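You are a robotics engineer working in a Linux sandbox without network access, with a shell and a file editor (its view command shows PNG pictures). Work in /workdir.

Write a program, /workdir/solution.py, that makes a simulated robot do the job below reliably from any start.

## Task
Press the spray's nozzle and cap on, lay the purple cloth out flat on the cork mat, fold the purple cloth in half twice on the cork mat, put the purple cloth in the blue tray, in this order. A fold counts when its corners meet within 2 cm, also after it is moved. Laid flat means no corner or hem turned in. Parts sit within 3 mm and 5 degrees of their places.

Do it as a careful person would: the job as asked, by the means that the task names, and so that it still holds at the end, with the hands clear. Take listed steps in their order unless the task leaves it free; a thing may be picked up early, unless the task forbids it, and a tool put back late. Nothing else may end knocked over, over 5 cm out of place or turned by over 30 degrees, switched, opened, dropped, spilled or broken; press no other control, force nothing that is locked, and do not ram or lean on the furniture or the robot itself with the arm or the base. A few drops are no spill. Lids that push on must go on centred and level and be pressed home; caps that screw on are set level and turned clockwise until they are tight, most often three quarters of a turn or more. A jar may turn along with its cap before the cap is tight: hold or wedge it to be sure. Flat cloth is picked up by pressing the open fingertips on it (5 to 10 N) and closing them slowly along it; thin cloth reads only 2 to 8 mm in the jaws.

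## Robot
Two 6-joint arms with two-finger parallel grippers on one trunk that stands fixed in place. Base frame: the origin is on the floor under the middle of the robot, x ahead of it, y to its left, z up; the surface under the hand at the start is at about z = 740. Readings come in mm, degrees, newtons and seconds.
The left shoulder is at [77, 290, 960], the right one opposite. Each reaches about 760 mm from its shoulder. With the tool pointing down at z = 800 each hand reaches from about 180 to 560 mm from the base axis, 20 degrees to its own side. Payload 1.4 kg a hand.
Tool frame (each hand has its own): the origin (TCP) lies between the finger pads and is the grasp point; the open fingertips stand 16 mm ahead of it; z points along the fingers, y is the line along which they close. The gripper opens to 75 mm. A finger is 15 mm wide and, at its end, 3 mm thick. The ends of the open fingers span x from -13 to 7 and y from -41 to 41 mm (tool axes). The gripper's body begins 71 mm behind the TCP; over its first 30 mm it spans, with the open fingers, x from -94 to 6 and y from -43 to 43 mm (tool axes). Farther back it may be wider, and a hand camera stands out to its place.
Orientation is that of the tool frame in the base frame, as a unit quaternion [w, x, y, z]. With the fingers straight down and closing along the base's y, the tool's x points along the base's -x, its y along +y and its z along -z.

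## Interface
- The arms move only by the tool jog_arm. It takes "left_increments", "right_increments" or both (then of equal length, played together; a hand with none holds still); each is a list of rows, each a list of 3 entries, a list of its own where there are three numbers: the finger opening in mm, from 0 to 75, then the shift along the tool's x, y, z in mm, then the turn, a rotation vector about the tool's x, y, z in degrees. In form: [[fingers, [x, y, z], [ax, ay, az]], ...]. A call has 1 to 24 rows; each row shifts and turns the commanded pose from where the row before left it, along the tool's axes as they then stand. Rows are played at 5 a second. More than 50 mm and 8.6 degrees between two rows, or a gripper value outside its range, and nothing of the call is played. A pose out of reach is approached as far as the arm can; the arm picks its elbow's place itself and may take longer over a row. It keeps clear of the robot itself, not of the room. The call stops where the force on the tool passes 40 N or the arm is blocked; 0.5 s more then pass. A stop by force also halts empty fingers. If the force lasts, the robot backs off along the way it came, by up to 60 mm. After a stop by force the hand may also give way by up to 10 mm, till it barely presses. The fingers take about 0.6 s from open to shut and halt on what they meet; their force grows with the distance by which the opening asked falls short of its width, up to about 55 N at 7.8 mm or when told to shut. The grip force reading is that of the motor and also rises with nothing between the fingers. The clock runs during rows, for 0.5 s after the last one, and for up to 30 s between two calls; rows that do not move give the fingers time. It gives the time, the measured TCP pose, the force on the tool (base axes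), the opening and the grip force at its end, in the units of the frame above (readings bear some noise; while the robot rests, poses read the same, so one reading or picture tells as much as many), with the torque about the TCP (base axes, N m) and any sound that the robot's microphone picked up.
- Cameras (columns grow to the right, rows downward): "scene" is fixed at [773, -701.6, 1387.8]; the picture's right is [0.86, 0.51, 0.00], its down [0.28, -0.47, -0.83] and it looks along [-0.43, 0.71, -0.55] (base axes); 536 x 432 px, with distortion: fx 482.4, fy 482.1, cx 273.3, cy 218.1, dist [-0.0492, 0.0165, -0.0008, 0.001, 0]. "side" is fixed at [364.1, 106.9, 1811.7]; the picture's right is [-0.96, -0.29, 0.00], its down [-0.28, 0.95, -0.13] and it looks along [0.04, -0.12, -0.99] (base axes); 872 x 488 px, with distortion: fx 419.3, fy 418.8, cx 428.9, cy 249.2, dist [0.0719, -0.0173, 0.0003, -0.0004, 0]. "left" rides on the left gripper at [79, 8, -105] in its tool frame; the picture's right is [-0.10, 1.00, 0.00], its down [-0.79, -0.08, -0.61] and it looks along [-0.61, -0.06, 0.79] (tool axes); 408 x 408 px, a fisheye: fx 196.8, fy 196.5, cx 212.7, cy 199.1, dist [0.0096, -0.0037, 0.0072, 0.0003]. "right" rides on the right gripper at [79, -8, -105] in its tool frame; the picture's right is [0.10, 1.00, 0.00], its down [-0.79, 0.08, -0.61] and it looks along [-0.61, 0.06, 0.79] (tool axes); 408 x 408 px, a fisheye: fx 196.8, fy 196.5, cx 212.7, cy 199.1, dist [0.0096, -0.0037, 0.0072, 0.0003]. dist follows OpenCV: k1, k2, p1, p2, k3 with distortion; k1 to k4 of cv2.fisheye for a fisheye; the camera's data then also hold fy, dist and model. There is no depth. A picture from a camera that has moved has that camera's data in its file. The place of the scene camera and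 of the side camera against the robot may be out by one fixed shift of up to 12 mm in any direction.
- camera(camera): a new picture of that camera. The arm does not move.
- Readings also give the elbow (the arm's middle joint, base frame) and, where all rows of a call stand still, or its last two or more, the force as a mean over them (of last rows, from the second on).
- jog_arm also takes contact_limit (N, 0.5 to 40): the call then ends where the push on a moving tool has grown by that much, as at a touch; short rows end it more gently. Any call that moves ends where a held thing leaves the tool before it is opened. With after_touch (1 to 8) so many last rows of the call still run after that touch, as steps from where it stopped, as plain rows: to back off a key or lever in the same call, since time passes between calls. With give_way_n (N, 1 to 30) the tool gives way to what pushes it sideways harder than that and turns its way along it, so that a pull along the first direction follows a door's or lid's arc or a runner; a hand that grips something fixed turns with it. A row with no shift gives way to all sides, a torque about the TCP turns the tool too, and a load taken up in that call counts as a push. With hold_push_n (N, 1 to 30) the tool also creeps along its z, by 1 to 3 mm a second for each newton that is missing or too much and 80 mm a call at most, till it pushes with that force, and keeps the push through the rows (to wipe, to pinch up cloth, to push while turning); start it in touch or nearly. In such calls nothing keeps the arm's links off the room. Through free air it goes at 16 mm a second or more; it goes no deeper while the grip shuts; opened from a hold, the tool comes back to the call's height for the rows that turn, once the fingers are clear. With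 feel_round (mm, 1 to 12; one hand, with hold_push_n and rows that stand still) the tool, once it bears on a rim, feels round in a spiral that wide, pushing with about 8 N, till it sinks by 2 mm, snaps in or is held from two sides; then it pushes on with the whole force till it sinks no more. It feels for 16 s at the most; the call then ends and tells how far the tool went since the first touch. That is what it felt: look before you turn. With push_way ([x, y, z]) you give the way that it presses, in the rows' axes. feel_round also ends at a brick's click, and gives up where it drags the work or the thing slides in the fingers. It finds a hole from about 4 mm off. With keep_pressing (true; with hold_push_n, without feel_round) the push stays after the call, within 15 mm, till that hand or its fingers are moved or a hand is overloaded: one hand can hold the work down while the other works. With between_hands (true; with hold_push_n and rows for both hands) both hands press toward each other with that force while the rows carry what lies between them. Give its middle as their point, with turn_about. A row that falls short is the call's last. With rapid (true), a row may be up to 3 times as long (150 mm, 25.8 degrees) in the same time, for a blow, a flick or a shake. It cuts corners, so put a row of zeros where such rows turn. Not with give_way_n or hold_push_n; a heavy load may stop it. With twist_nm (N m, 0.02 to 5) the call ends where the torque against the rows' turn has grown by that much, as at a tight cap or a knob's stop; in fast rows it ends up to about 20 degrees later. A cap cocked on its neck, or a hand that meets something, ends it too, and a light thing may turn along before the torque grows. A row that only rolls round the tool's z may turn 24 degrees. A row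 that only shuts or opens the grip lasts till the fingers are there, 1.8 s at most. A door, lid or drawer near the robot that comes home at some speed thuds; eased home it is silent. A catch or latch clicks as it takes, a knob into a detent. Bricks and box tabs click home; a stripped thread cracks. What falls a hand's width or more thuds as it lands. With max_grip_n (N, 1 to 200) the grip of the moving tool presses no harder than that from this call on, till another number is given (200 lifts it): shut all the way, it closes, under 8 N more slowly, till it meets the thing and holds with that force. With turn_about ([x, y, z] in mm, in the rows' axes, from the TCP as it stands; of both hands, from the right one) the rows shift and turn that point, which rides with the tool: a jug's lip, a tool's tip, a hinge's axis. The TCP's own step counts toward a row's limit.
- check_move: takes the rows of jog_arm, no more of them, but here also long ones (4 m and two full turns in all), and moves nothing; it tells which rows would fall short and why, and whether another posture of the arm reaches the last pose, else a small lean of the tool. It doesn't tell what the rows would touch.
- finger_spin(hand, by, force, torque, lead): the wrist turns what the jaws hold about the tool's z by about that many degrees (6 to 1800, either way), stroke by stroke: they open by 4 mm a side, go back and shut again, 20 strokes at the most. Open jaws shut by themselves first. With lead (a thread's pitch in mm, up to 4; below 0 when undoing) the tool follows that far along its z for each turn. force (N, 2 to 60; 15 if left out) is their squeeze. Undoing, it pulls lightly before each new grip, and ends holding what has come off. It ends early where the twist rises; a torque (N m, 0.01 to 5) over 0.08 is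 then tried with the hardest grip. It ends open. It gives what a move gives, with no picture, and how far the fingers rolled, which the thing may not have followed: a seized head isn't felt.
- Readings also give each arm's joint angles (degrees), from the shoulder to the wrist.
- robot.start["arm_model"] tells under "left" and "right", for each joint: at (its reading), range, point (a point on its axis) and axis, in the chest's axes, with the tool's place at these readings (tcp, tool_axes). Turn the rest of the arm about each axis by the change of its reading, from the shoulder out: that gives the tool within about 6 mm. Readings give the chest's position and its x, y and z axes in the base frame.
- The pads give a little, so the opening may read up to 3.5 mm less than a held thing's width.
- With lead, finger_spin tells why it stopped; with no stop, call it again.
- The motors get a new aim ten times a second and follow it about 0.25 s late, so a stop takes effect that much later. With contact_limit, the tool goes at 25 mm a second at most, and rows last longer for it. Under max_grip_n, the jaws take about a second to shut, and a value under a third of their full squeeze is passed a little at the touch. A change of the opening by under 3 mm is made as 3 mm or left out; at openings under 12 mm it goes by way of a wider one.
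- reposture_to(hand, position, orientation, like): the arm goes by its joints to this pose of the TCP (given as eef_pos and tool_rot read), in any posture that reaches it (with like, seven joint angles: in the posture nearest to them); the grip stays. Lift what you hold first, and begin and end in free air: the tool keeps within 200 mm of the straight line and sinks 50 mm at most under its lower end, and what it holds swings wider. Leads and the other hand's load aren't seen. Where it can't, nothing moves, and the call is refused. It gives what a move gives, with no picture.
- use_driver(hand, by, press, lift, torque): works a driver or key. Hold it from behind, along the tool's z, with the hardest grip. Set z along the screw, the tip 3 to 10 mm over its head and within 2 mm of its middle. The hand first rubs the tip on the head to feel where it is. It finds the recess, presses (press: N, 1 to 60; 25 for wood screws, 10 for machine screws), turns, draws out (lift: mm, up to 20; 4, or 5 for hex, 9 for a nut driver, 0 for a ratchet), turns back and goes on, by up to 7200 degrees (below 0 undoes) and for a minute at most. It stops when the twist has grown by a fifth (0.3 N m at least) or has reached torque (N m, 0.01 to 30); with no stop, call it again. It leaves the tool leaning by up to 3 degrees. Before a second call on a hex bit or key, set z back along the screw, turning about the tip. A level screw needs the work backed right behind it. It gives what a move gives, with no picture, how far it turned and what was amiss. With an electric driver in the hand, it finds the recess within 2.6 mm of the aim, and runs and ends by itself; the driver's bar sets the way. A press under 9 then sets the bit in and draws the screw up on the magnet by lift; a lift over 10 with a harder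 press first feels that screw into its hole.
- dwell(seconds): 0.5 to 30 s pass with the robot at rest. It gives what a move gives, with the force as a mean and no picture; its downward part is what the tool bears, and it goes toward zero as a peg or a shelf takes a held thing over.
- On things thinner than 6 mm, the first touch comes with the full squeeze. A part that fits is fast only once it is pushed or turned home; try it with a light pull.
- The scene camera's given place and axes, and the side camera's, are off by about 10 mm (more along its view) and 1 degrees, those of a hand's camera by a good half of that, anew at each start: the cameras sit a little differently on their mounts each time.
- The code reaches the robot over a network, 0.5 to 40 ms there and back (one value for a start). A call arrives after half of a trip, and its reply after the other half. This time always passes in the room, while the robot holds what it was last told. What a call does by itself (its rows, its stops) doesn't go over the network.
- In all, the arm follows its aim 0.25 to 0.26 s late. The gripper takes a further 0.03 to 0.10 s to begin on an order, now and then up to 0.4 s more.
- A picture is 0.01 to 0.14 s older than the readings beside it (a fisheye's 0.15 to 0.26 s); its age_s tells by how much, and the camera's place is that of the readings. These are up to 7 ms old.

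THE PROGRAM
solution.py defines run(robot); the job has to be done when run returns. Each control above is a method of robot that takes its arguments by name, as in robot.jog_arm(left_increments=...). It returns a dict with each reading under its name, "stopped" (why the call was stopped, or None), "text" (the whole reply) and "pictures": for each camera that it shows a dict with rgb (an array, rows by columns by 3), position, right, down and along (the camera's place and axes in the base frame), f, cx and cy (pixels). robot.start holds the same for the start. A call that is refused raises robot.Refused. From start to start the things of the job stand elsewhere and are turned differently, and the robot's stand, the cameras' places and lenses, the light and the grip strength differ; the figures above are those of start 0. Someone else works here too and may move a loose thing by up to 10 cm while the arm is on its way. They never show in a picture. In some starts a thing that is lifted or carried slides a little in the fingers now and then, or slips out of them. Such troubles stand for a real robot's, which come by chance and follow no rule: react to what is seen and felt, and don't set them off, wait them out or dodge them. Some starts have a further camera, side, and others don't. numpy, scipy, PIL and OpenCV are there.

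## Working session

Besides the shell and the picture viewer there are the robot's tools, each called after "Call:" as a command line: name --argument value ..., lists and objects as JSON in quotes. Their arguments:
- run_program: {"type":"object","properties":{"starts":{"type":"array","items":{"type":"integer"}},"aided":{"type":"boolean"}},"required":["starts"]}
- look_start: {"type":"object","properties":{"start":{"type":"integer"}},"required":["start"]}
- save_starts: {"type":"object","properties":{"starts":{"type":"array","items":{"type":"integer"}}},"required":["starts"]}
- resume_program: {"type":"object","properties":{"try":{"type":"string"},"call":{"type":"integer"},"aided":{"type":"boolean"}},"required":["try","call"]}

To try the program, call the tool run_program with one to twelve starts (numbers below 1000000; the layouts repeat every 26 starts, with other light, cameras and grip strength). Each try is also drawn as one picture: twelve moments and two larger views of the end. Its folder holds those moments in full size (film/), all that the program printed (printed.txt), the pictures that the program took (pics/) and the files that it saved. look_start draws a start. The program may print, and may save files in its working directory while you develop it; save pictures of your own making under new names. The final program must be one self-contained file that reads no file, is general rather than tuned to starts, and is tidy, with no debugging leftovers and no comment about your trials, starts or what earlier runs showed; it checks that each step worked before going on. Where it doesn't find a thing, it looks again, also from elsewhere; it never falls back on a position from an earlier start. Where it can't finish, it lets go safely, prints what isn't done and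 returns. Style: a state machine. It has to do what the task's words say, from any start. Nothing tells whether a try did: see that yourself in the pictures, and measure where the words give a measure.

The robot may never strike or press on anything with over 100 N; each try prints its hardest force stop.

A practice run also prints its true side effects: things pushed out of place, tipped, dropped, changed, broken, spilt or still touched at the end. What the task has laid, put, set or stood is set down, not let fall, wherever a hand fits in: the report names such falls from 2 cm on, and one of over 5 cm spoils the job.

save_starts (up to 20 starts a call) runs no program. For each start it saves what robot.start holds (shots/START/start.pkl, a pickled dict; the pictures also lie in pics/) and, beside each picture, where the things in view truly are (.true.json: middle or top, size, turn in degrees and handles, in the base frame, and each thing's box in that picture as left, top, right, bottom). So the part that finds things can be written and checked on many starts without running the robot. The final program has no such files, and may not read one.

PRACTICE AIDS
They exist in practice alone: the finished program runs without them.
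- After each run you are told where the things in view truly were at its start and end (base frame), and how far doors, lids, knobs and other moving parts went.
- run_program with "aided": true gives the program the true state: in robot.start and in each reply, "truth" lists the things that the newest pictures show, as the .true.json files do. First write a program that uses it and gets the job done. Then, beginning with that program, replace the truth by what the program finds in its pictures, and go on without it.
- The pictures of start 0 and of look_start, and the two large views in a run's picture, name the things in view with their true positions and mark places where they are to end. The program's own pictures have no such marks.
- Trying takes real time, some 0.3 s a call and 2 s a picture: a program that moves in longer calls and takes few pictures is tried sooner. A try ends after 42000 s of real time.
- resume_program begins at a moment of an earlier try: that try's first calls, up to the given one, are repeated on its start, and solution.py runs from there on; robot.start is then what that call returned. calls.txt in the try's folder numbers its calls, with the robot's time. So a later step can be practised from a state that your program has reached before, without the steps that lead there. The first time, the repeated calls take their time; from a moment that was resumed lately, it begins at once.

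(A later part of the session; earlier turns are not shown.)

View /workdir/view/a.png

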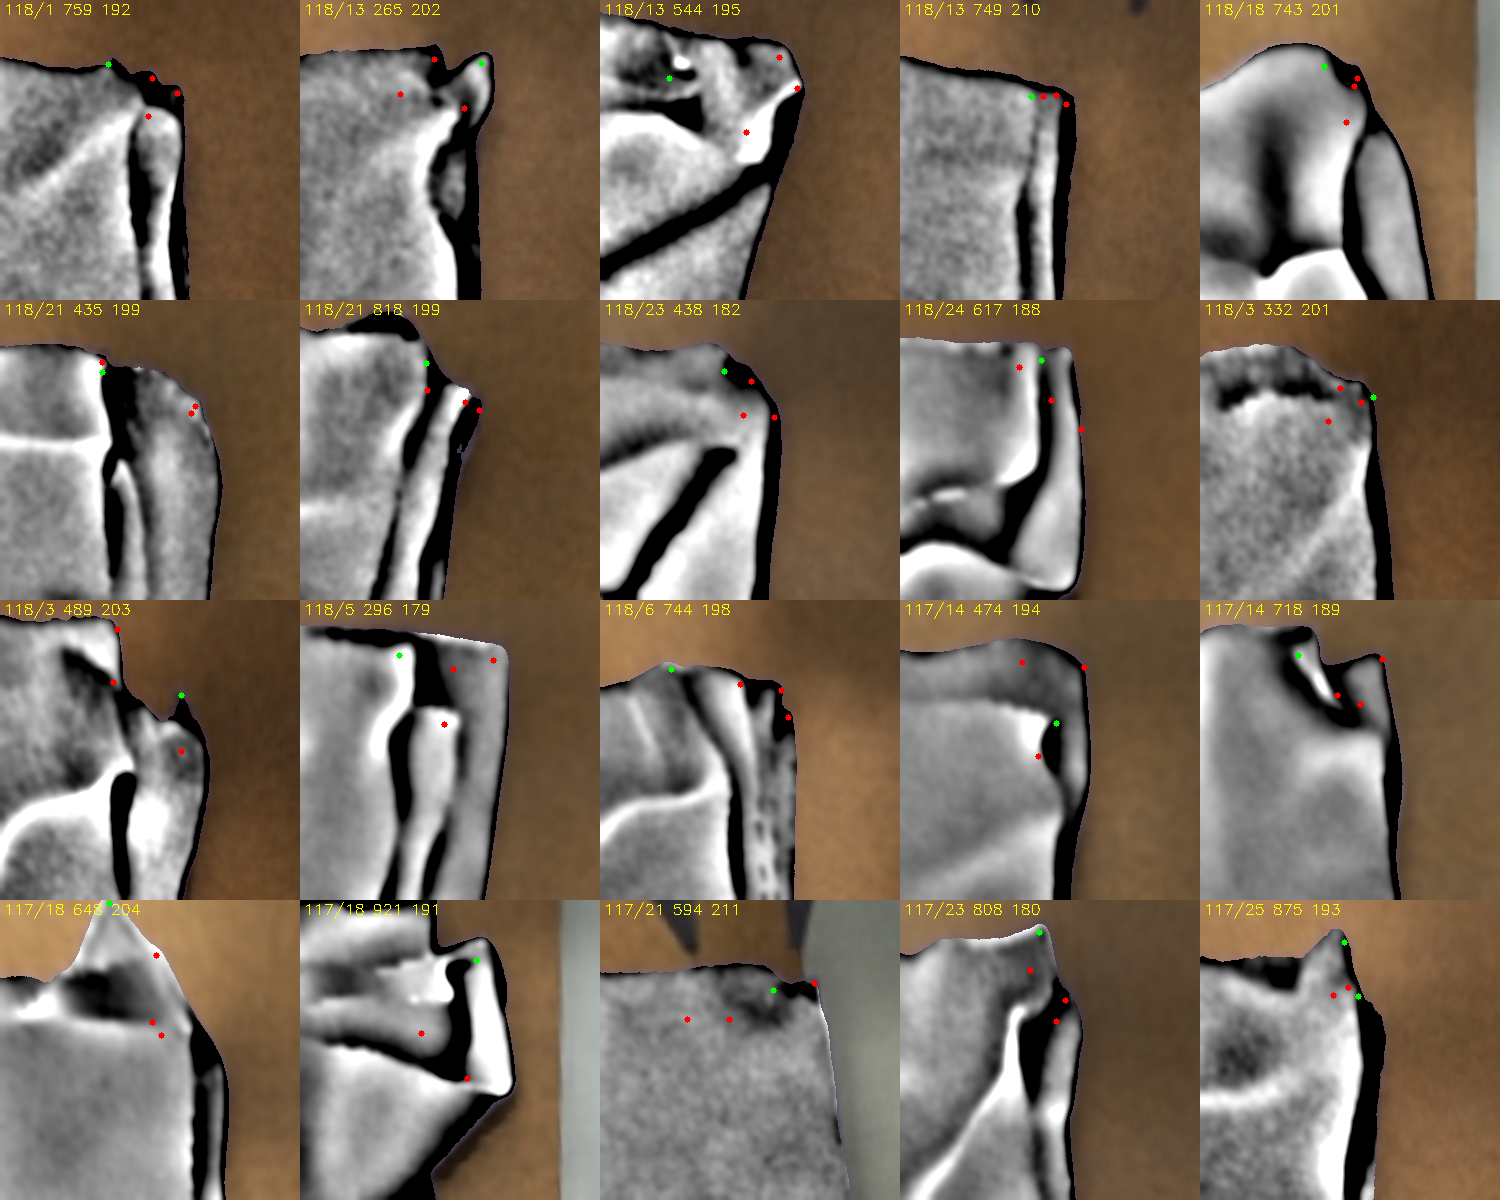

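```bash
cd /workdir && cat src/cloth.py; grep -h "def nudge" -A32 runs/116_start*/solution.py | head -36
```

```text
# ---------------------------------------------------------------- handling the cloth

SHUT = 1.2


def outline_in(views, plan, z=MAT_Z + 2.0):
    """The outline of the largest patch of cloth that views show, or None."""
    round_brush = cv2.getStructuringElement(cv2.MORPH_ELLIPSE, (9, 9))
    patches = blobs(cv2.morphologyEx(cloth_map(views, plan, z).astype(np.uint8), cv2.MORPH_CLOSE, round_brush), 4000)
    return Outline(patches[0], plan, views) if patches else None


def survey(rig, aside=0.0):
    """The cloth's outline, seen from above by both hands' cameras, which follow it if it lies off the mat's middle."""
    centre = rig.mat.centre
    plan = TopMap(centre - [260.0, 400.0, 0.0], centre + [340.0, 520.0, 0.0])
    for otherwise in (150.0, -70.0, 0.0):
        poses = {arm: (vec(min(centre[0] - 90.0, 410.0), centre[1] + arm.kin.sign * 150.0 + aside, 1010.0),
                       tool_axes(aside / 6.0 - arm.kin.sign * 25.0, 22.0)) for arm in rig.arms}
        glide(rig, poses, {arm: [OPEN] for arm in rig.arms})
        found = outline_in([arm.look() for arm in rig.arms], plan)
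        better = otherwise if found is None else np.clip(found.centre[1] - centre[1], -70.0, 150.0)
        if found is not None and abs(better - aside) < 120.0:
            return found
        aside = better
    raise Failed("the cloth is not to be seen")


def pinch_postures(spots):
    """Postures for the hands at spots, and their cost. A spot is a point for the fingertips and a direction for the jaws."""
    costs = {arm: 0.3 * np.abs(wrap(2.0 * (YAWS + 90.0 - heading(jaws)))) / 2.0 + 0.15 * np.abs(wrap(YAWS - outward(arm, tip)))
             + 0.7 * np.abs(TILTS - 10.0) + np.maximum(TILTS - 30.0, 0.0) + 1000.0 * (arm.rig.tray.beside(tip) < 30.0)
             for arm, (tip, jaws) in spots.items()}
    return best_postures({arm: spot[0] for arm, spot in spots.items()}, dict.fromkeys(spots, POSTURES), costs, (0.0, 70.0))


def hover(rig, seen, tips, postures):
    """Bring the hands over spots of the cloth and check that it still lies as it was seen. Returns the hands' views."""
    goals = {arm: tip_pose(tips[arm] + UP * 115.0, postures[arm]) if arm in tips else home(arm)
             for arm in rig.arms if arm not in holding(rig)}
    glide(rig, goals)
    rig.play({arm: path(arm.aimed, tip_pose(tips[arm] + UP * 70.0, postures[arm])) for arm in tips})
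    views = {}
    for arm, tip in tips.items():
        if norm(tip_of(arm.pose) - tip - UP * 70.0) > 25.0:
            raise Failed(f"the {arm.side} hand did not get over the cloth")
        view = views[arm] = arm.look()
        view.origin, view.axes = arm.model.camera(arm.q)
        near = (norm(seen.plan.xy - tip[:2]) < 70.0) & (ndimage.distance_transform_edt(seen.mask) > 8.0)
        missing = np.mean(seen.plan.of(view, bare(view.image), MAT_Z + 2.0)[near] > 0.5)
        log('   hover', arm.side, yt(postures[arm]), round(float(missing), 2))
        if missing > 0.15:
            raise Failed("the cloth is not where it was seen")
    return views


def slip_row(stopped):
    """The row in which a call ended because cloth slid off a pad, or 0. While the jaws close, that does no harm."""
    match = re.search(r"row (\d+).*left the tool", stopped or "")
    return int(match[1]) if match else 0


def stroke(rig, shifts, openings, push):
    """Hand by hand, press the fingertips down and move the fingers from one opening to another while the hand shifts."""
    for arm, shift in shifts.items():
        shares = np.r_[np.zeros(9), np.linspace(0.0, 1.0, 8), 1.0]
        while len(shares) > 1:
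            point, axes = arm.aimed
            poses = [(point + shift * (share - shares[0]), axes) if share > last else None for last, share in zip(shares, shares[1:])]
            stopped = arm.play(poses, np.interp(shares[1:], (0.0, 1.0), openings),
                               hold_push_n=push, push_way=(arm.axes.T @ -UP).tolist(), max_grip_n=200.0)
            shares = shares[slip_row(stopped) or len(shares):]


def lower(rig, tips, postures, opening, height=12.0, rounds=1):
    """Bring the open fingertips to a height over spots, placed so that they land on them under a push."""
    goals = {arm: tip_pose(tips[arm] - 7.0 * at_height(postures[arm][:, 2], 0.0) + UP * height, postures[arm]) for arm in tips}
    rig.play({arm: path(arm.aimed, goals[arm], 15.0) + [None] for arm in tips}, dict.fromkeys(tips, [opening]))
    for _ in range(rounds):
        settle(rig, goals)


def pinch(rig, tips, postures, opening, shifts=None):
    """Pinch the cloth up at spots. A hand that gets nothing tries once more, pressing harder."""
    lower(rig, tips, postures, opening)
    stroke(rig, shifts or dict.fromkeys(tips, np.zeros(3)), (opening, SHUT), 7.0)
    log('   pinch', [(arm.side[0], (tip_of(arm.pose) - tips[arm]).round(1).tolist(), arm.width, arm.force[2]) for arm in tips])
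    for arm in set(tips) - set(holding(rig)):
        rise(rig, [arm], UP * 12.0)
        lower(rig, {arm: at_height(tip_of(arm.pose), MAT_Z)}, postures, opening)
        stroke(rig, {arm: np.zeros(3)}, (opening, SHUT), 10.0)
        log('   repinch', arm.side, arm.width)
    check_grip(rig, list(tips), opening)


def check_grip(rig, arms, opening):
    if set(holding(rig)) != set(arms):
        release(rig, arms, opening)
        raise Failed("the fingers did not get the cloth")


def settle(rig, goals):
    """Work off what the soft joints have left of a move."""
    fixes = {arm: (arm.aimed[0] + 0.85 * (point - arm.point), from_rotvec(0.7 * to_rotvec(axes @ arm.axes.T)) @ arm.aimed[1])
             for arm, (point, axes) in goals.items()}
    rig.play({arm: [fix, None] for arm, fix in fixes.items()})


def rise(rig, arms, by=UP * 70.0):
    rig.play({arm: path(arm.pose, (arm.point + by, arm.axes), 12.0) for arm in arms})


def release(rig, arms, opening=40.0):
    rig.play(dict.fromkeys(arms, [None] * 4), dict.fromkeys(arms, np.linspace(SHUT, opening, 5)[1:]))
    rise(rig, arms)


def holding(rig):
    return [arm for arm in rig.arms if arm.grip == SHUT and 0.9 < arm.width < 14.0]


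def waypoints(stages, step=60.0):
    """Points at most a step apart on the straight ways between stages, without the first."""
    points = []
    for a, b in zip(stages, stages[1:]):
        count = int(np.ceil(max(np.abs(b - a).max(), 1.0) / step))
        points += [a + (b - a) * k / count for k in range(1, count + 1)]
    return points


def carry(rig, ways, wishes, step=22.0):
    """Lead the cloth along ways, and check that it stays in the hands."""
    poses, cost = plan_carry({arm: arm.aimed for arm in ways}, ways, wishes, step)
    if cost > 1000.0:
        raise Failed("the hands cannot follow the way that the cloth has to go")
    stopped = rig.play(poses)
    if stopped or set(holding(rig)) != set(ways):
        raise Failed(f"the cloth was not carried all the way ({stopped or 'it left the fingers'})")


def work_place(rig):
    """Where the flat cloth's middle is to lie: all on the mat, as handy as may be, and with room between it and the bottle."""
    x, y, _ = rig.posts["bottle"][0]
    beside = min(abs(x - strip_edge(rig) + 14.0), abs(x - rig.mat.centre[0] + 110.0))
    least = y + 128.0 + np.sqrt(max(145.0 ** 2 - beside ** 2, 95.0 ** 2))
    return rig.mat.centre + np.clip(vec(450.0, max(least, 2.0), MAT_Z) - rig.mat.centre, [-16.0, 0.0, 0.0], [16.0, 25.0, 0.0])


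def strip_edge(rig):
    """How far ahead the once folded cloth's loose edges are to lie."""
    return max(rig.mat.centre[0] - 30.0, 430.0)


def drape(rig, arm):
    """Let the cloth hang from one hand and draw it across the mat, so that its lowest corner trails."""
    tip, side = tip_of(arm.aimed), arm.kin.sign
    middle = vec(min(rig.mat.centre[0], 470.0), *rig.mat.centre[1:])
    aside = 290.0 if arm is rig.left else min(rig.posts["bottle"][0][1] + 170.0 - middle[1], -60.0)
    way = waypoints([tip, at_height(tip, max(tip[2], MAT_Z + 120.0)), middle + vec(0.0, aside, 340.0),
                     middle + vec(0.0, side * -50.0, 40.0), middle + vec(0.0, side * -130.0, 16.0)])
    carry(rig, {arm: way}, {arm: [tool_axes(side * -45.0, 15.0)] * len(way)}, 26.0)
    release(rig, [arm])


def fetch(rig, seen, corners, depth=24.0):
    """Take the first of some corners that a hand reaches well, and drape the cloth from it."""
    options = []
    for rank, corner in enumerate(corners):
        tip = corner.point + unit(corner.inward + unit(seen.centre - corner.point)) * depth
        for arm in rig.arms:
            postures, cost = pinch_postures({arm: (tip, np.cross(UP, corner.inward))})
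            options.append((cost + 40.0 * rank + 60.0 * (arm is rig.right), arm, tip, postures))
    cost, arm, tip, postures = min(options, key=lambda option: option[0])
    if cost > 1000.0:
        raise Failed("the cloth is out of reach")
    hover(rig, seen, {arm: tip}, postures)
    pinch(rig, {arm: tip}, postures, 52.0)
    drape(rig, arm)


class Span:
    """Both hands holding the cloth. A stage is the middle between them, their line's turn from the y axis and their distance."""

    def __init__(self, rig):
        self.rig = rig
        self.first = self.stage()
        self.axes = {arm: rot(2, -self.first[3]) @ arm.axes for arm in rig.arms}

    def stage(self):
        left, right = (tip_of(arm.aimed) for arm in self.rig.arms)
        return np.r_[(left + right) / 2.0, wrap(heading(left - right) - 90.0), norm((left - right)[:2])]

    def go(self, stages, step=22.0, lean=0.0):
        """Go through stages, leaning the hands about their line by the end."""
        scale = vec(1.0, 1.0, 1.0, 3.0, 1.0)
        way = [stage / scale for stage in waypoints([stage * scale for stage in [self.stage()] + stages])]
        leans = np.linspace(0.0, lean, len(way) + 1)[1:]
        ways = {arm: [w[:3] + arm.kin.sign * w[4] / 2.0 * along(90.0 + w[3]) for w in way] for arm in self.axes}
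        wishes = {arm: [rot(2, w[3]) @ rot(1, -more) @ axes for w, more in zip(way, leans)] for arm, axes in self.axes.items()}
        carry(self.rig, ways, wishes, step)

    def tension(self):
        left, right = self.rig.arms
        return float((right.force - left.force) @ unit(left.point - right.point)) / 2.0

    def stretch(self, most):
        """Draw the hands apart till the cloth is taut. Returns their distance."""
        stage, slack = self.stage(), None
        for _ in range(20):
            if stage[4] > most:
                break
            step = 4.0 if slack is not None and self.tension() > slack + 1.0 else 8.0
            out = along(90.0 + stage[3]) * step / 2.0
            self.rig.play({arm: [(arm.aimed[0] + arm.kin.sign * out, arm.aimed[1]), None, None] for arm in self.axes}, exact=True)
            if len(holding(self.rig)) < 2:
                raise Failed("the cloth left the fingers")
            stage = self.stage()
            slack = min(self.tension(), 1.5) if slack is None else slack
            if self.tension() > slack + 2.5:
                break
        log('   tension', round(self.tension(), 1), round(norm(tip_of(self.rig.left.pose) - tip_of(self.rig.right.pose))), round(stage[4]))
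        return stage[4] + PAR['ease']


def hem_cost(seen, first, second):
    """How little the outline from one corner to another looks like a whole hem with clean corners."""
    chord = second.point - first.point
    stretch = seen.stretch(first.index, first.index + (second.index - first.index) % len(seen.points))
    bend = np.abs(np.cross(stretch - first.point, unit(chord))[:, 2]).max()
    length = 0.5 * max(SIDE - 6.0 - norm(chord), 0.0) + 1.5 * max(norm(chord) - SIDE - 6.0, 0.0)
    return length + 0.6 * bend + sum(0.3 * max(90.0 - c.angle, 0.0) + 0.6 * max(c.angle - 92.0, 0.0) for c in (first, second))


def grip_spot(corner, depth):
    return corner.point + corner.inward * depth, np.cross(UP, corner.inward)


def edge_holds(rig, ends, turn, toward):
    """Holds at two corners: on the edge between them if the cloth is to be laid toward the robot, else on the edges beside it."""
    holds = {}
    for arm, corner in zip(rig.arms, ends):
        side, other = sorted(corner.sides, key=lambda side: side @ along(turn + 90.0) * arm.kin.sign, reverse=not toward)
        inset = 14.0 + PAR['depth0'] * np.tan(np.radians(np.clip(90.0 - corner.angle, 0.0, 35.0)))
        holds[arm] = Hold(corner.point, unit(other - (other @ side) * side), side, PAR['depth0'], inset, turn)
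    return holds


def choose_grips(rig, seen, corners, last, depth, by_edges):
    """The two corners to spread the cloth from, other than those held last: spots, postures and, if edges can be raked, holds."""
    pairs = [(hem_cost(seen, a, b) + PAR['again'] * all(any(norm((c.point - p)[:2]) < 65.0 for p in last) for c in (a, b)), a, b)
             for a in corners for b in corners if norm(a.point - b.point) > 150.0]
    options = []
    for unlike, *pair in sorted(pairs, key=lambda pair: pair[0])[:5]:
        for ends in (pair, pair[::-1]):
            turn = wrap(heading(ends[0].point - ends[1].point) - 90.0)
            if abs(turn) > 115.0:
                continue
            toward = (seen.centre - ends[0].point) @ along(turn) > 0.0
            spots = {arm: grip_spot(corner, depth) for arm, corner in zip(rig.arms, ends)}
            ways = [({arm: spot[0] for arm, spot in spots.items()}, *pinch_postures(spots), None)]
            if by_edges:
                holds = edge_holds(rig, ends, turn, toward)
                ways.append((*rake_postures(holds), holds))
            for tips, postures, cost, holds in ways:
                if cost < 1000.0:
                    pinched = (12.0 + 25.0 * (seen.area > 0.8)) * by_edges + 6.0 * toward
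                    options.append((unlike + 0.06 * cost + 0.1 * abs(turn) + pinched * (holds is None), unlike, tips, postures, holds))
    return min(options, key=lambda option: option[0])[1:] if options else None


def spread(rig, seen):
    """Hang the cloth taut between both hands and lay it on the mat, the held edge leading.

    Returns the way along x that it was laid, and whether the jaws could be levelled at the end."""
    def stage(x, z):
        return vec(x, place[1], MAT_Z + z, 0.0, width)

    span, place = Span(rig), work_place(rig)
    first = span.first
    way = -np.sign((seen.centre - first[:3]) @ along(first[3]))
    end = place[0] + way * 112.0
    start = np.clip(end - way * 390.0, 240.0, 710.0)
    width = first[4]
    span.go([first + vec(0.0, 0.0, 110.0, 0.0, 0.0), stage(np.clip(first[0], 380.0, 500.0), 320.0)], 30.0)
    width = span.stretch(330.0)
    span.go([stage(start, 315.0)], 30.0)
    spy('hang')
    level = max(abs(end - start) - 275.0, 71.0)
    span.go([stage(start + way * 70.0, 240.0), stage(start + way * level, 240.0)] + [stage(end - way * back, z) for back, z in PAR['prof']])
    tips = {arm: tip_of(arm.aimed) for arm in rig.arms}
    costs = {arm: angle_between(POSTURES, span.axes[arm]) + angle_between(POSTURES, arm.axes)
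             + strain(arm, *tip_pose(tip, halfway(POSTURES, arm.axes)), spare=-5.0) for arm, tip in tips.items()}
    postures, cost = best_postures(tips, dict.fromkeys(tips, POSTURES), costs)
    log('   laid', way, first[3], first[4], width, [(yt(span.axes[a]), ytl(a.axes), yt(postures[a])) for a in tips], round(cost))
    if cost < 1000.0:
        rig.play({arm: path(arm.aimed, tip_pose(tip, postures[arm])) for arm, tip in tips.items()})
    spy('laid')
    return way, cost < 1000.0


def spread_by_edges(rig, seen, holds):
    """Spread the cloth from two raked corners. Returns where they end."""
    take(rig, seen, holds)
    signs = {arm: -np.sign(arm.axes[:, 1] @ hold.way) for arm, hold in holds.items()}
    spread(rig, seen)
    ends = [tip_of(arm.pose) for arm in holds]
    let_fall(rig, {arm: unit(at_height(arm.axes[:, 1], 0.0)) * sign for arm, sign in signs.items()}, *PAR['fall0'])
    return ends


def spread_by_pinches(rig, seen, tips, postures, opening):
    """Spread the cloth from two pinched corners, and smooth the pinches out. Returns where they end."""
    def gathered(axes, line):
        return 0.5 * opening * abs(axes[:, 1] @ line) * line

    hover(rig, seen, tips, postures)
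    line = unit(tips[rig.left] - tips[rig.right])
    pinch(rig, tips, postures, opening, {arm: -arm.kin.sign * gathered(postures[arm], line) - UP for arm in tips})
    way, level = spread(rig, seen)
    if not level:
        release(rig, rig.arms)
        return []
    stroke(rig, {arm: arm.kin.sign * gathered(arm.axes, along(90.0)) + way * gathered(arm.axes, along(0.0)) for arm in tips}, (SHUT, opening), 4.0)
    ends = [tip_of(arm.pose) for arm in tips]
    rise(rig, rig.arms)
    return ends
def nudge(rig, goals, outside, push):
    """Push edges that jut out beyond corners back till they are flush, with the sides of the fingers."""
    tips = {arm: goal.corner - goal.way * outside + goal.side * 26.0 for arm, goal in goals.items()}
    costs = {arm: np.abs(wrap(YAWS - heading(-goal.way))) + np.abs(TILTS - PAR['tilt5']) for arm, goal in goals.items()}
    postures, cost = best_postures(tips, dict.fromkeys(tips, POSTURES), costs, (0.0, 60.0))
    log('   nudge', round(cost), [yt(a) for a in postures.values()])
    if cost > 1000.0:
        raise Failed("the cloth's edge is out of reach")
    glide(rig, {arm: tip_pose(tips[arm] + UP * 60.0, postures[arm]) for arm in tips})
    lower(rig, tips, postures, 26.0, 10.0, 2)
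    stroke(rig, {arm: goal.way * (outside + PAR['past']) for arm, goal in goals.items()}, (26.0, 26.0), push)
    lying('pushed', goals); log('   tips', [ints([(tip_of(a.pose) - g.corner) @ g.way, (tip_of(a.pose) - g.corner) @ g.side, tip_of(a.pose)[2] - MAT_Z, a.force[2]]) for a, g in goals.items()])
    rig.play({arm: [(arm.point - goal.way * back + UP * up, arm.axes) for back, up in ((4.0, 3.0), (12.0, 8.0), (20.0, 25.0), (20.0, 55.0))]
              for arm, goal in goals.items()})
    lying('nudged', goals)


def over_tray(rig, sights):
    """Views by the left hand's camera from places (x, y from the mat's middle) and yaws, one after the other."""
    for x, y, yaw in sights:
        pose = vec(min(rig.mat.centre[0], 500.0) + x, rig.mat.centre[1] + y, 1000.0), tool_axes(yaw, 35.0)
        glide(rig, {rig.left: pose, rig.right: home(rig.right)}, {rig.left: [OPEN]})
        yield rig.left.look()


def find_tray(rig):
    """Place the tray by the left hand's camera and the fixed ones, from as many places as it takes."""
    views = [view for view in map(rig.look, rig.fixed) if view.placed]
    for view in over_tray(rig, [(0.0, 260.0, 15.0), (-60.0, 300.0, 0.0), (20.0, 150.0, 40.0)]):
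        views.append(view)
        tray = Tray.find([view], rig.mat) or Tray.find(views, rig.mat)
        if tray is not None:
            return tray
--
def nudge(rig, goals, outside, push):
    """Push edges that jut out beyond corners back till they are flush, with the sides of the fingers."""
```

```bash
cd /workdir && cat src/arm.py src/plan.py
```

```text
# ---------------------------------------------------------------- arms

class Failed(Exception):
    """A step did not work; the message says what was seen or felt."""


class GiveUp(Exception):
    """The job cannot be finished; the message says why."""


def path(start, end, step=30.0, turn=7.0):
    """Evenly spaced poses on the straight way from one pose to another, without the first."""
    spin = to_rotvec(start[1].T @ end[1])
    count = int(np.ceil(max(1.0, norm(end[0] - start[0]) / step, norm(spin) / turn)))
    return [(start[0] + (end[0] - start[0]) * k / count, start[1] @ from_rotvec(spin * k / count))
            for k in range(1, count + 1)]


class Arm:
    """One arm. Its point and axes are the true pose of the tool, as far as the model knows it."""

    LINK_GIVE = vec(0.04, 0.04, 0.05, 0.5, 0.7, 0.7)
    MOTOR_GIVE = vec(0.15, 0.125, 0.125, 1.8, 2.2, 2.5)

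    def __init__(self, rig, side, start):
        self.rig, self.side = rig, side
        self.kin = Kinematics(start["arm_model"][side], start["chest position"])
        self.read(start)
        camera = View(start["pictures"][side])
        point, axes = self.aim = self.kin.forward(self.q)
        self.model = TrueArm(self.kin, (axes.T @ (camera.origin - point), axes.T @ camera.axes))
        self.grip = min(self.width, OPEN)
        self.held, self.unloaded = None, []

    def read(self, reply):
        angles = np.delete(np.array(reply[self.side + "_joint angles"], float), 2)
        self.q = self.kin.inverse(np.array(reply[self.side + "_eef_pos"], float), self.kin.forward(angles)[1])
        if np.abs(self.q - angles).max() > 1.0:
            self.q = angles
        self.width = reply[self.side + "_grip_width"]
        self.force = np.array(reply.get(self.side + "_mean force") or reply[self.side + "_ft_force"], float)

    @property
    def pose(self):
        return self.model.tool(self.q)

    @property
    def point(self):
        return self.pose[0]

    @property
    def axes(self):
        return self.pose[1]

    @property
    def aimed(self):
        """The true pose that the motors are told to hold."""
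        return self.model.tool(self.kin.inverse(*self.aim))

    def resync(self, lost, exact=False):
        """Keep the notion of the commanded pose near the measured one: stops and limits change it."""
        point, axes = self.kin.forward(self.q)
        miss, turn = point - self.aim[0], to_rotvec(self.aim[1].T @ axes)
        share = 1.0 if lost else 0.0 if exact else 1.0 if norm(miss) > 20.0 or norm(turn) > 6.0 else 0.15
        self.aim = self.aim[0] + share * miss, self.aim[1] @ from_rotvec(share * turn)

    def margin(self, point, axes):
        return self.kin.margin(self.model.joints(point, axes))

    def rows(self, poses, grips):
        """Rows that take the commanded pose through true poses, and the commanded pose after each."""
        rows, aims = [], [self.aim]
        for pose, grip in zip(poses, grips):
            point, axes = aims[-1]
            goal = aims[-1] if pose is None else self.kin.forward(self.model.joints(*pose))
            shift, turn = axes.T @ (goal[0] - point), to_rotvec(axes.T @ goal[1])
            shift, turn = shift / max(1.0, norm(shift) / 49.0), turn / max(1.0, norm(turn) / 8.5)
            rows.append([float(np.clip(grip, 0.0, OPEN)), shift.tolist(), turn.tolist()])
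            aims.append((point + axes @ shift, axes @ from_rotvec(turn)))
        return rows, aims[1:]

    def play(self, poses, grips=None, **options):
        return self.rig.play({self: poses}, None if grips is None else {self: grips}, **options)

    def move(self, point, axes=None, step=30.0, grip=None, **options):
        start = self.aimed
        poses = path(start, (np.asarray(point, float), start[1] if axes is None else axes), step)
        return self.play(poses, None if grip is None else [grip] * len(poses), **options)

    def shift(self, by, **options):
        return self.move(self.aimed[0] + by, **options)

    def sink(self, goal, axes, most=3.0, step=2.5, onward=False):
        """Go straight down to a point in short steps, or till the push passes most (N), gives way or something snaps.

        Under a push the soft joints would swing the tool aside, so the command leads against that.
        It starts in free air unless it goes onward from a touch. Returns the push, the height and whether it snapped."""
        self.unloaded = self.unloaded if onward else []
        point, push, peak, snapped = self.point, 3.0 * onward, 0.0, False
        for _ in range(70):
            give = vec(0.0, 0.0, -np.clip(point[2] - goal[2], 0.5, step), 0.0, 0.0, 0.0)
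            if push:
                give = self.kin.deflection(self.q, self.LINK_GIVE + self.MOTOR_GIVE)
                give *= -min(3.0, 4.0 / give[2])
            lean = to_rotvec(axes @ self.axes.T) - self.kin.deflection(self.q, self.LINK_GIVE)[3:] * push
            lean *= 0.25 * (norm(lean) > 1.5)
            aside = at_height(goal - point, 0.0) * (0.8 if push else 0.45)
            aimed = self.aimed
            stopped = self.play([(aimed[0] + give[:3] + aside, from_rotvec(give[3:] + lean) @ aimed[1]), None, None], exact=True, pushing=True)
            recent = self.unloaded[-8:] or [self.force[2]]
            push = self.force[2] - np.median(recent)
            if push < np.clip(np.ptp(recent) + 1.5, 3.0, 6.0):
                self.unloaded.append(self.force[2])
                push = 0.0
            point = self.point + self.kin.deflection(self.q, self.LINK_GIVE)[:3] * push
            peak, snapped = max(peak, push), "snap" in str(self.rig.reply.get("heard"))
            log('      sink', round(push, 1), point - goal, self.force, snapped)
            if snapped or stopped or push > most or peak > max(push + 6.0, 9.0) or point[2] < goal[2] + 0.4:
                break
            if push and norm((point - goal)[:2]) > 7.0:
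                break
        return push, point[2], snapped

    def fingers(self, opening, rows=1, **options):
        openings = np.linspace(min(self.width, OPEN), opening, rows + 1)[1:]
        return self.play([None] * rows, openings, **options)

    def glimpse(self):
        """The hand camera's view, placed by the arm's model alone: best for seeing things against the hand."""
        self.play([None] * 2)
        view = View(self.rig.picture(self.side))
        view.origin, view.axes = self.model.camera(self.q)
        return view

    def look(self):
        """The hand camera's view, placed by the mat. A view from a new posture also refines the model."""
        view = self.glimpse()
        if all(np.abs(pose[0] - self.q).max() > 5.0 for pose in self.model.poses):
            self.model.learn(view, self.q, self.width, self.rig.mat)
        view.origin, view.axes = self.model.camera(self.q)
        self.rig.mat.locate(view, (0.25, 1.5))
        return view


class Rig:
    """The robot: both arms and the fixed cameras."""

    def __init__(self, robot):
        self.robot = robot
        self.left, self.right = self.arms = [Arm(self, side, robot.start) for side in ("left", "right")]
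        self.fixed = {name: None for name in ("scene", "side") if name in robot.start["pictures"]}
        self.mat = self.tray = None
        self.posts = {}

    def picture(self, name):
        return self.robot.camera(camera=name)["pictures"][name]

    def look(self, name):
        """A fixed camera's view, placed by the mat the first time that it shows the mat well."""
        view = View(self.picture(name))
        if self.fixed[name] is not None:
            view.origin, view.axes = self.fixed[name]
        elif self.mat.locate(view, (1.0, 15.0)) is not None:
            self.fixed[name] = view.origin, view.axes
        view.placed = self.fixed[name] is not None
        return view

    def play(self, poses, grips=None, exact=False, pushing=False, **options):
        """Play poses (None: stay) and openings for one arm or both. Returns why it stopped, if that was a slip or came of pushing."""
        grips = grips or {}
        count = max(len(p) for p in poses.values())
        plans = {}
        for arm, way in poses.items():
            openings = list(grips.get(arm, [arm.grip]))
            plans[arm] = arm.rows(list(way) + [None] * (count - len(way)), openings + openings[-1:] * count)
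        for first in range(0, count, 24):
            rows = {arm.side + "_increments": plan[0][first:first + 24] for arm, plan in plans.items()}
            self.reply = self.robot.jog_arm(**rows, **options)
            for arm in self.arms:
                arm.read(self.reply)
            for arm, (played, aims) in plans.items():
                last = min(first + 24, count) - 1
                arm.grip, arm.aim = played[last][0], aims[last]
                arm.resync(bool(self.reply["stopped"]) or "hold_push_n" in options, exact)
            stopped = self.reply["stopped"]
            if stopped and not pushing and "left the tool" not in stopped:
                raise Failed(stopped)
            if stopped:
                return stopped
        return None


# ---------------------------------------------------------------- choosing postures

PAD = vec(2.0, 0.0, 16.0)
HAND_BALLS = np.array([[-14, 20, -25, 14], [-40, 22, -55, 20], [-76, 34, -90, 22], [-20, 34, -90, 22],
                       [-26, 72, -118, 18], [-66, 58, -118, 18]], float)
HAND_BALLS = np.vstack([HAND_BALLS, HAND_BALLS * [1, -1, 1, 1],
                        [[-44, 0, -150, 48], [-52, 0, -200, 64], [40, 0, -135, 14], [80, 0, -104, 22], [84, 0, -150, 15]]])
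BALL_RADII = np.concatenate([HAND_BALLS[:, 3], [40.0, 36.0, 36.0, 36.0, 50.0, 62.0]])
ARM_RADII = BALL_RADII + np.concatenate([np.zeros(len(HAND_BALLS)), [34.0, 22.0, 8.0, 0.0, 0.0, 0.0]])
FINGER_BALLS = np.array([[-2, 0, 14], [-2, 30, 6], [-2, -30, 6], [-10, 30, -25], [-10, -30, -25]], float)
CHEST_X, CHEST_TOP = 165.0, 960.0
# Room round the mat that is not the job's (low and high corner): wall, parts board, repair stand, leaflet.
KEEP_OUT = np.array([[[-900, 510, 0], [900, 900, 2000]], [[-85, -500, 0], [135, -328, 757]],
                     [[-85, -900, 0], [135, -500, 782]], [[162, -900, 0], [360, -353, 1005]]], float)
YAWS, TILTS = (grid.ravel() for grid in np.meshgrid(np.arange(-180.0, 180.0, 7.5), np.arange(-20.0, 76.0, 5.0)))
POSTURES = tool_axes(YAWS, TILTS)
EASINGS = np.array([from_rotvec([x, y, 0.0]) @ rot(2, z) for x in range(-70, 71, 10) for y in range(-70, 71, 10)
                    for z in (-90, -65, -45, -30, -15, 0, 15, 30, 45, 65, 90) if np.hypot(x, y) < 75.0])


def angle_between(a, b):
    return np.degrees(np.arccos(np.clip(((a * b).sum((-1, -2)) - 1.0) / 2.0, -1.0, 1.0)))


def halfway(a, b):
    """The postures midway between others."""
    left, _, right = np.linalg.svd(a + b)
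    return left @ right


def lowest_tip(axes):
    """How far the fingertips reach below the TCP."""
    return -axes[..., 2, 2] * 16.0 + np.maximum(-axes[..., 2, 0] * 7.0, axes[..., 2, 0] * 13.0)


def tip_pose(tip, axes, pad=PAD):
    """The pose that puts a spot of the pads over a point and the fingertips' lowest corner at its height."""
    point = tip - axes @ pad
    point[..., 2] = tip[..., 2] + lowest_tip(axes)
    return point, axes


def tip_of(pose):
    return at_height(pose[0] + pose[1] @ PAD, pose[0][2] - lowest_tip(pose[1]))


def balls(arm, point, axes):
    """Centres of balls that cover the hand and the forearm."""
    _, elbow, wrist, hand = arm.kin.chain(arm.kin.inverse(point, axes))[:4]
    links = [elbow + (wrist - elbow) * share for share in (0.0, 0.25, 0.5, 0.75, 1.0)] + [(wrist + hand) / 2]
    return np.concatenate([point[..., None, :] + HAND_BALLS[:, :3] @ np.swapaxes(axes, -1, -2), np.stack(links, -2)], -2)


def gap(first, second):
    """The least distance between two sets of balls."""
    squares = (first ** 2).sum(-1)[..., None] + (second ** 2).sum(-1)[..., None, :] - 2.0 * first @ np.swapaxes(second, -1, -2)
    return (np.sqrt(np.abs(squares)) - ARM_RADII[:, None] - ARM_RADII).min((-1, -2))


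def from_posts(points, posts):
    """The distance of points from the nearest of some upright posts."""
    room = np.full(points.shape[:-1], np.inf)
    for place, radius, top in posts.values():
        beside = np.maximum(norm(points[..., :2] - place[:2]) - radius, 0.0)
        room = np.minimum(room, np.hypot(beside, np.maximum(points[..., 2] - top, 0.0)))
    return room


def finger_room(posts, point, axes):
    """The least distance of the open fingers, and of what they may hold, from posts."""
    return from_posts(point[..., None, :] + FINGER_BALLS @ np.swapaxes(axes, -1, -2), posts).min(-1) - 18.0


def headroom(centres, rig, posts=None):
    """The least distance of balls from the bench, the chest, the room kept out of, the tray's rim and upright posts."""
    x, y, z = np.moveaxis(centres, -1, 0)
    chest = np.hypot(np.maximum(x - CHEST_X, 0.0), np.maximum(z - CHEST_TOP, 0.0))
    room = np.minimum(z - TABLE_Z, chest)
    local = np.concatenate([rig.mat.local(centres), z[..., None]], -1)
    for low, high in KEEP_OUT:
        room = np.minimum(room, norm(np.maximum(np.maximum(low - local, local - high), 0.0)))
    if rig.tray is not None:
        room = np.minimum(room, np.hypot(np.maximum(rig.tray.beside(centres) - 3.0, 0.0), np.maximum(z - Tray.RIM, 0.0)))
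    return (np.minimum(room, from_posts(centres, rig.posts if posts is None else posts)) - BALL_RADII).min(-1)


def strain(arm, point, axes, lifts=(0.0,), spare=3.0, posts=None):
    """A cost for what poses lack of reach and room, also when lifted; 1000 or more if they cannot be taken."""
    cost = 0.0
    for lift in lifts:
        margin = arm.margin(point + UP * lift, axes)
        room = headroom(balls(arm, point + UP * lift, axes), arm.rig, posts)
        cost = cost + 1000.0 * (margin < spare) + 4.0 * np.maximum(8.0 - margin, 0.0)
        cost = cost + 1000.0 * (room < 2.0) + 2.0 * np.maximum(12.0 - room, 0.0)
    return cost


def best_postures(tips, options, costs, lifts=(0.0,)):
    """The cheapest of each arm's options for its fingertips' spot that keep the arms apart, and the cost of them all."""
    arms = list(tips)
    costs = [costs[arm] + strain(arm, *tip_pose(tips[arm], options[arm]), lifts) for arm in arms]
    order = [np.argsort(cost)[:150] for cost in costs]
    if len(arms) == 1:
        return {arms[0]: options[arms[0]][order[0][0]]}, costs[0].min()
    first, second = (balls(arm, *tip_pose(tips[arm], options[arm][best])) for arm, best in zip(arms, order))
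    apart = gap(first[:, None], second[None])
    total = costs[0][order[0]][:, None] + costs[1][order[1]] + 1000.0 * (apart < 30.0) + 4.0 * np.maximum(60.0 - apart, 0.0)
    picks = np.unravel_index(total.argmin(), total.shape)
    return {arm: options[arm][best[pick]] for arm, best, pick in zip(arms, order, picks)}, total.min()


def home(arm):
    """A pose at the arm's own side, clear of the work."""
    return vec(300.0, arm.rig.mat.centre[1] + 395.0 if arm is arm.rig.left else -290.0, 1030.0), tool_axes(0.0, 5.0)


def lifted(arm, angles):
    """The joint angles with the hand raised straight up, over the bottle's height if it reaches that far."""
    point, axes = arm.model.tool(angles)
    heights = [z for z in np.arange(935.0, point[2], -15.0) if arm.margin(at_height(point, z), axes) > 0.0]
    return arm.model.joints(at_height(point, heights[0]), axes) if heights else angles


def joint_ways(ends, step=35.0):
    """Poses for each arm between two sets of joint angles, in equal numbers of rows, kept from dipping to the bench."""
    for count in range(1, 200):
        ways = {arm: arm.model.tool(a + (b - a) * np.linspace(0, 1, count + 1)[:, None]) for arm, (a, b) in ends.items()}
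        if all(norm(np.diff(points, axis=0)).max() < step and angle_between(axes[1:], axes[:-1]).max() < 7.5
               for points, axes in ways.values()):
            break
    for points, _ in ways.values():
        points[:, 2] = np.maximum(points[:, 2], min(points[0, 2], points[-1, 2], MAT_Z + 110.0))
    return ways


def glide(rig, goals, grips=None):
    """Move hands through free air by their joints, by the shortest route that keeps them clear."""
    now = {arm: arm.kin.inverse(*arm.aim) for arm in rig.arms}
    end = {arm: arm.model.joints(*goals[arm]) if arm in goals else now[arm] for arm in rig.arms}
    rest = {arm: arm.model.joints(*home(arm)) for arm in rig.arms}
    stops = {arm: [(now[arm], now[arm]), (end[arm], end[arm]), (now[arm], end[arm]), (rest[arm], rest[arm]), (rest[arm], end[arm]),
                   (now[arm], rest[arm]), (lifted(arm, now[arm]), lifted(arm, end[arm]))][:7 if arm in goals else 1] for arm in rig.arms}
    routes = [[now, end]] + [[now, *({rig.left: a, rig.right: b} for a, b in zip(left, right)), end]
                             for left in stops[rig.left] for right in stops[rig.right]]
    best = None
    for route in sorted(routes, key=lambda r: sum(max(np.abs(a[arm] - b[arm]).max() for arm in a) for a, b in zip(r, r[1:]))):
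        legs = [joint_ways({arm: (a[arm], b[arm]) for arm in a}) for a, b in zip(route, route[1:])
                if any(a[arm] is not b[arm] for arm in a)]
        if not legs:
            return None
        ways = {arm: [np.concatenate([leg[arm][k][leg is not legs[0]:] for leg in legs]) for k in (0, 1)] for arm in rig.arms}
        covers = [balls(arm, *ways[arm]) for arm in rig.arms]
        rooms = [gap(*covers) - 35.0] + [finger_room(rig.posts, *ways[arm]) for arm in goals]
        rooms += [headroom(cover, rig) for arm, cover in zip(rig.arms, covers) if arm in goals]
        lack = max(min(15.0, room[0], room[-1]) - 1.0 - room.min() for room in rooms)
        if best is None or lack < best[0]:
            best = lack, ways
        if lack <= 0.0:
            break
    if best[0] > 15.0:
        raise Failed("there is no clear way for the arms")
    return rig.play({arm: list(zip(*best[1][arm]))[1:] for arm in goals}, grips)


def plan_carry(starts, ways, wishes, step=22.0):
    """Poses that lead fingertips along ways together, each hand as near as it can be to the axes wished for, and their cost."""
    last, poses, worst = starts, {arm: [] for arm in ways}, 0.0
    for k in range(len(next(iter(ways.values())))):
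        tips = {arm: way[k] for arm, way in ways.items()}
        options = {arm: EASINGS @ wishes[arm][k] for arm in ways}
        costs = {arm: angle_between(EASINGS, np.eye(3)) + angle_between(options[arm], last[arm][1]) ** 2 / 60.0 for arm in ways}
        postures, cost = best_postures(tips, options, costs)
        goals, worst = {arm: tip_pose(tips[arm], postures[arm]) for arm in ways}, max(worst, cost)
        count = max(len(path(last[arm], goals[arm], step)) for arm in ways)
        for arm in ways:
            start, spin = tip_of(last[arm]), to_rotvec(last[arm][1].T @ postures[arm])
            poses[arm] += [tip_pose(start + (tips[arm] - start) * share, last[arm][1] @ from_rotvec(spin * share))
                           for share in np.arange(1, count + 1) / count]
        last = goals
    return poses, worst
```

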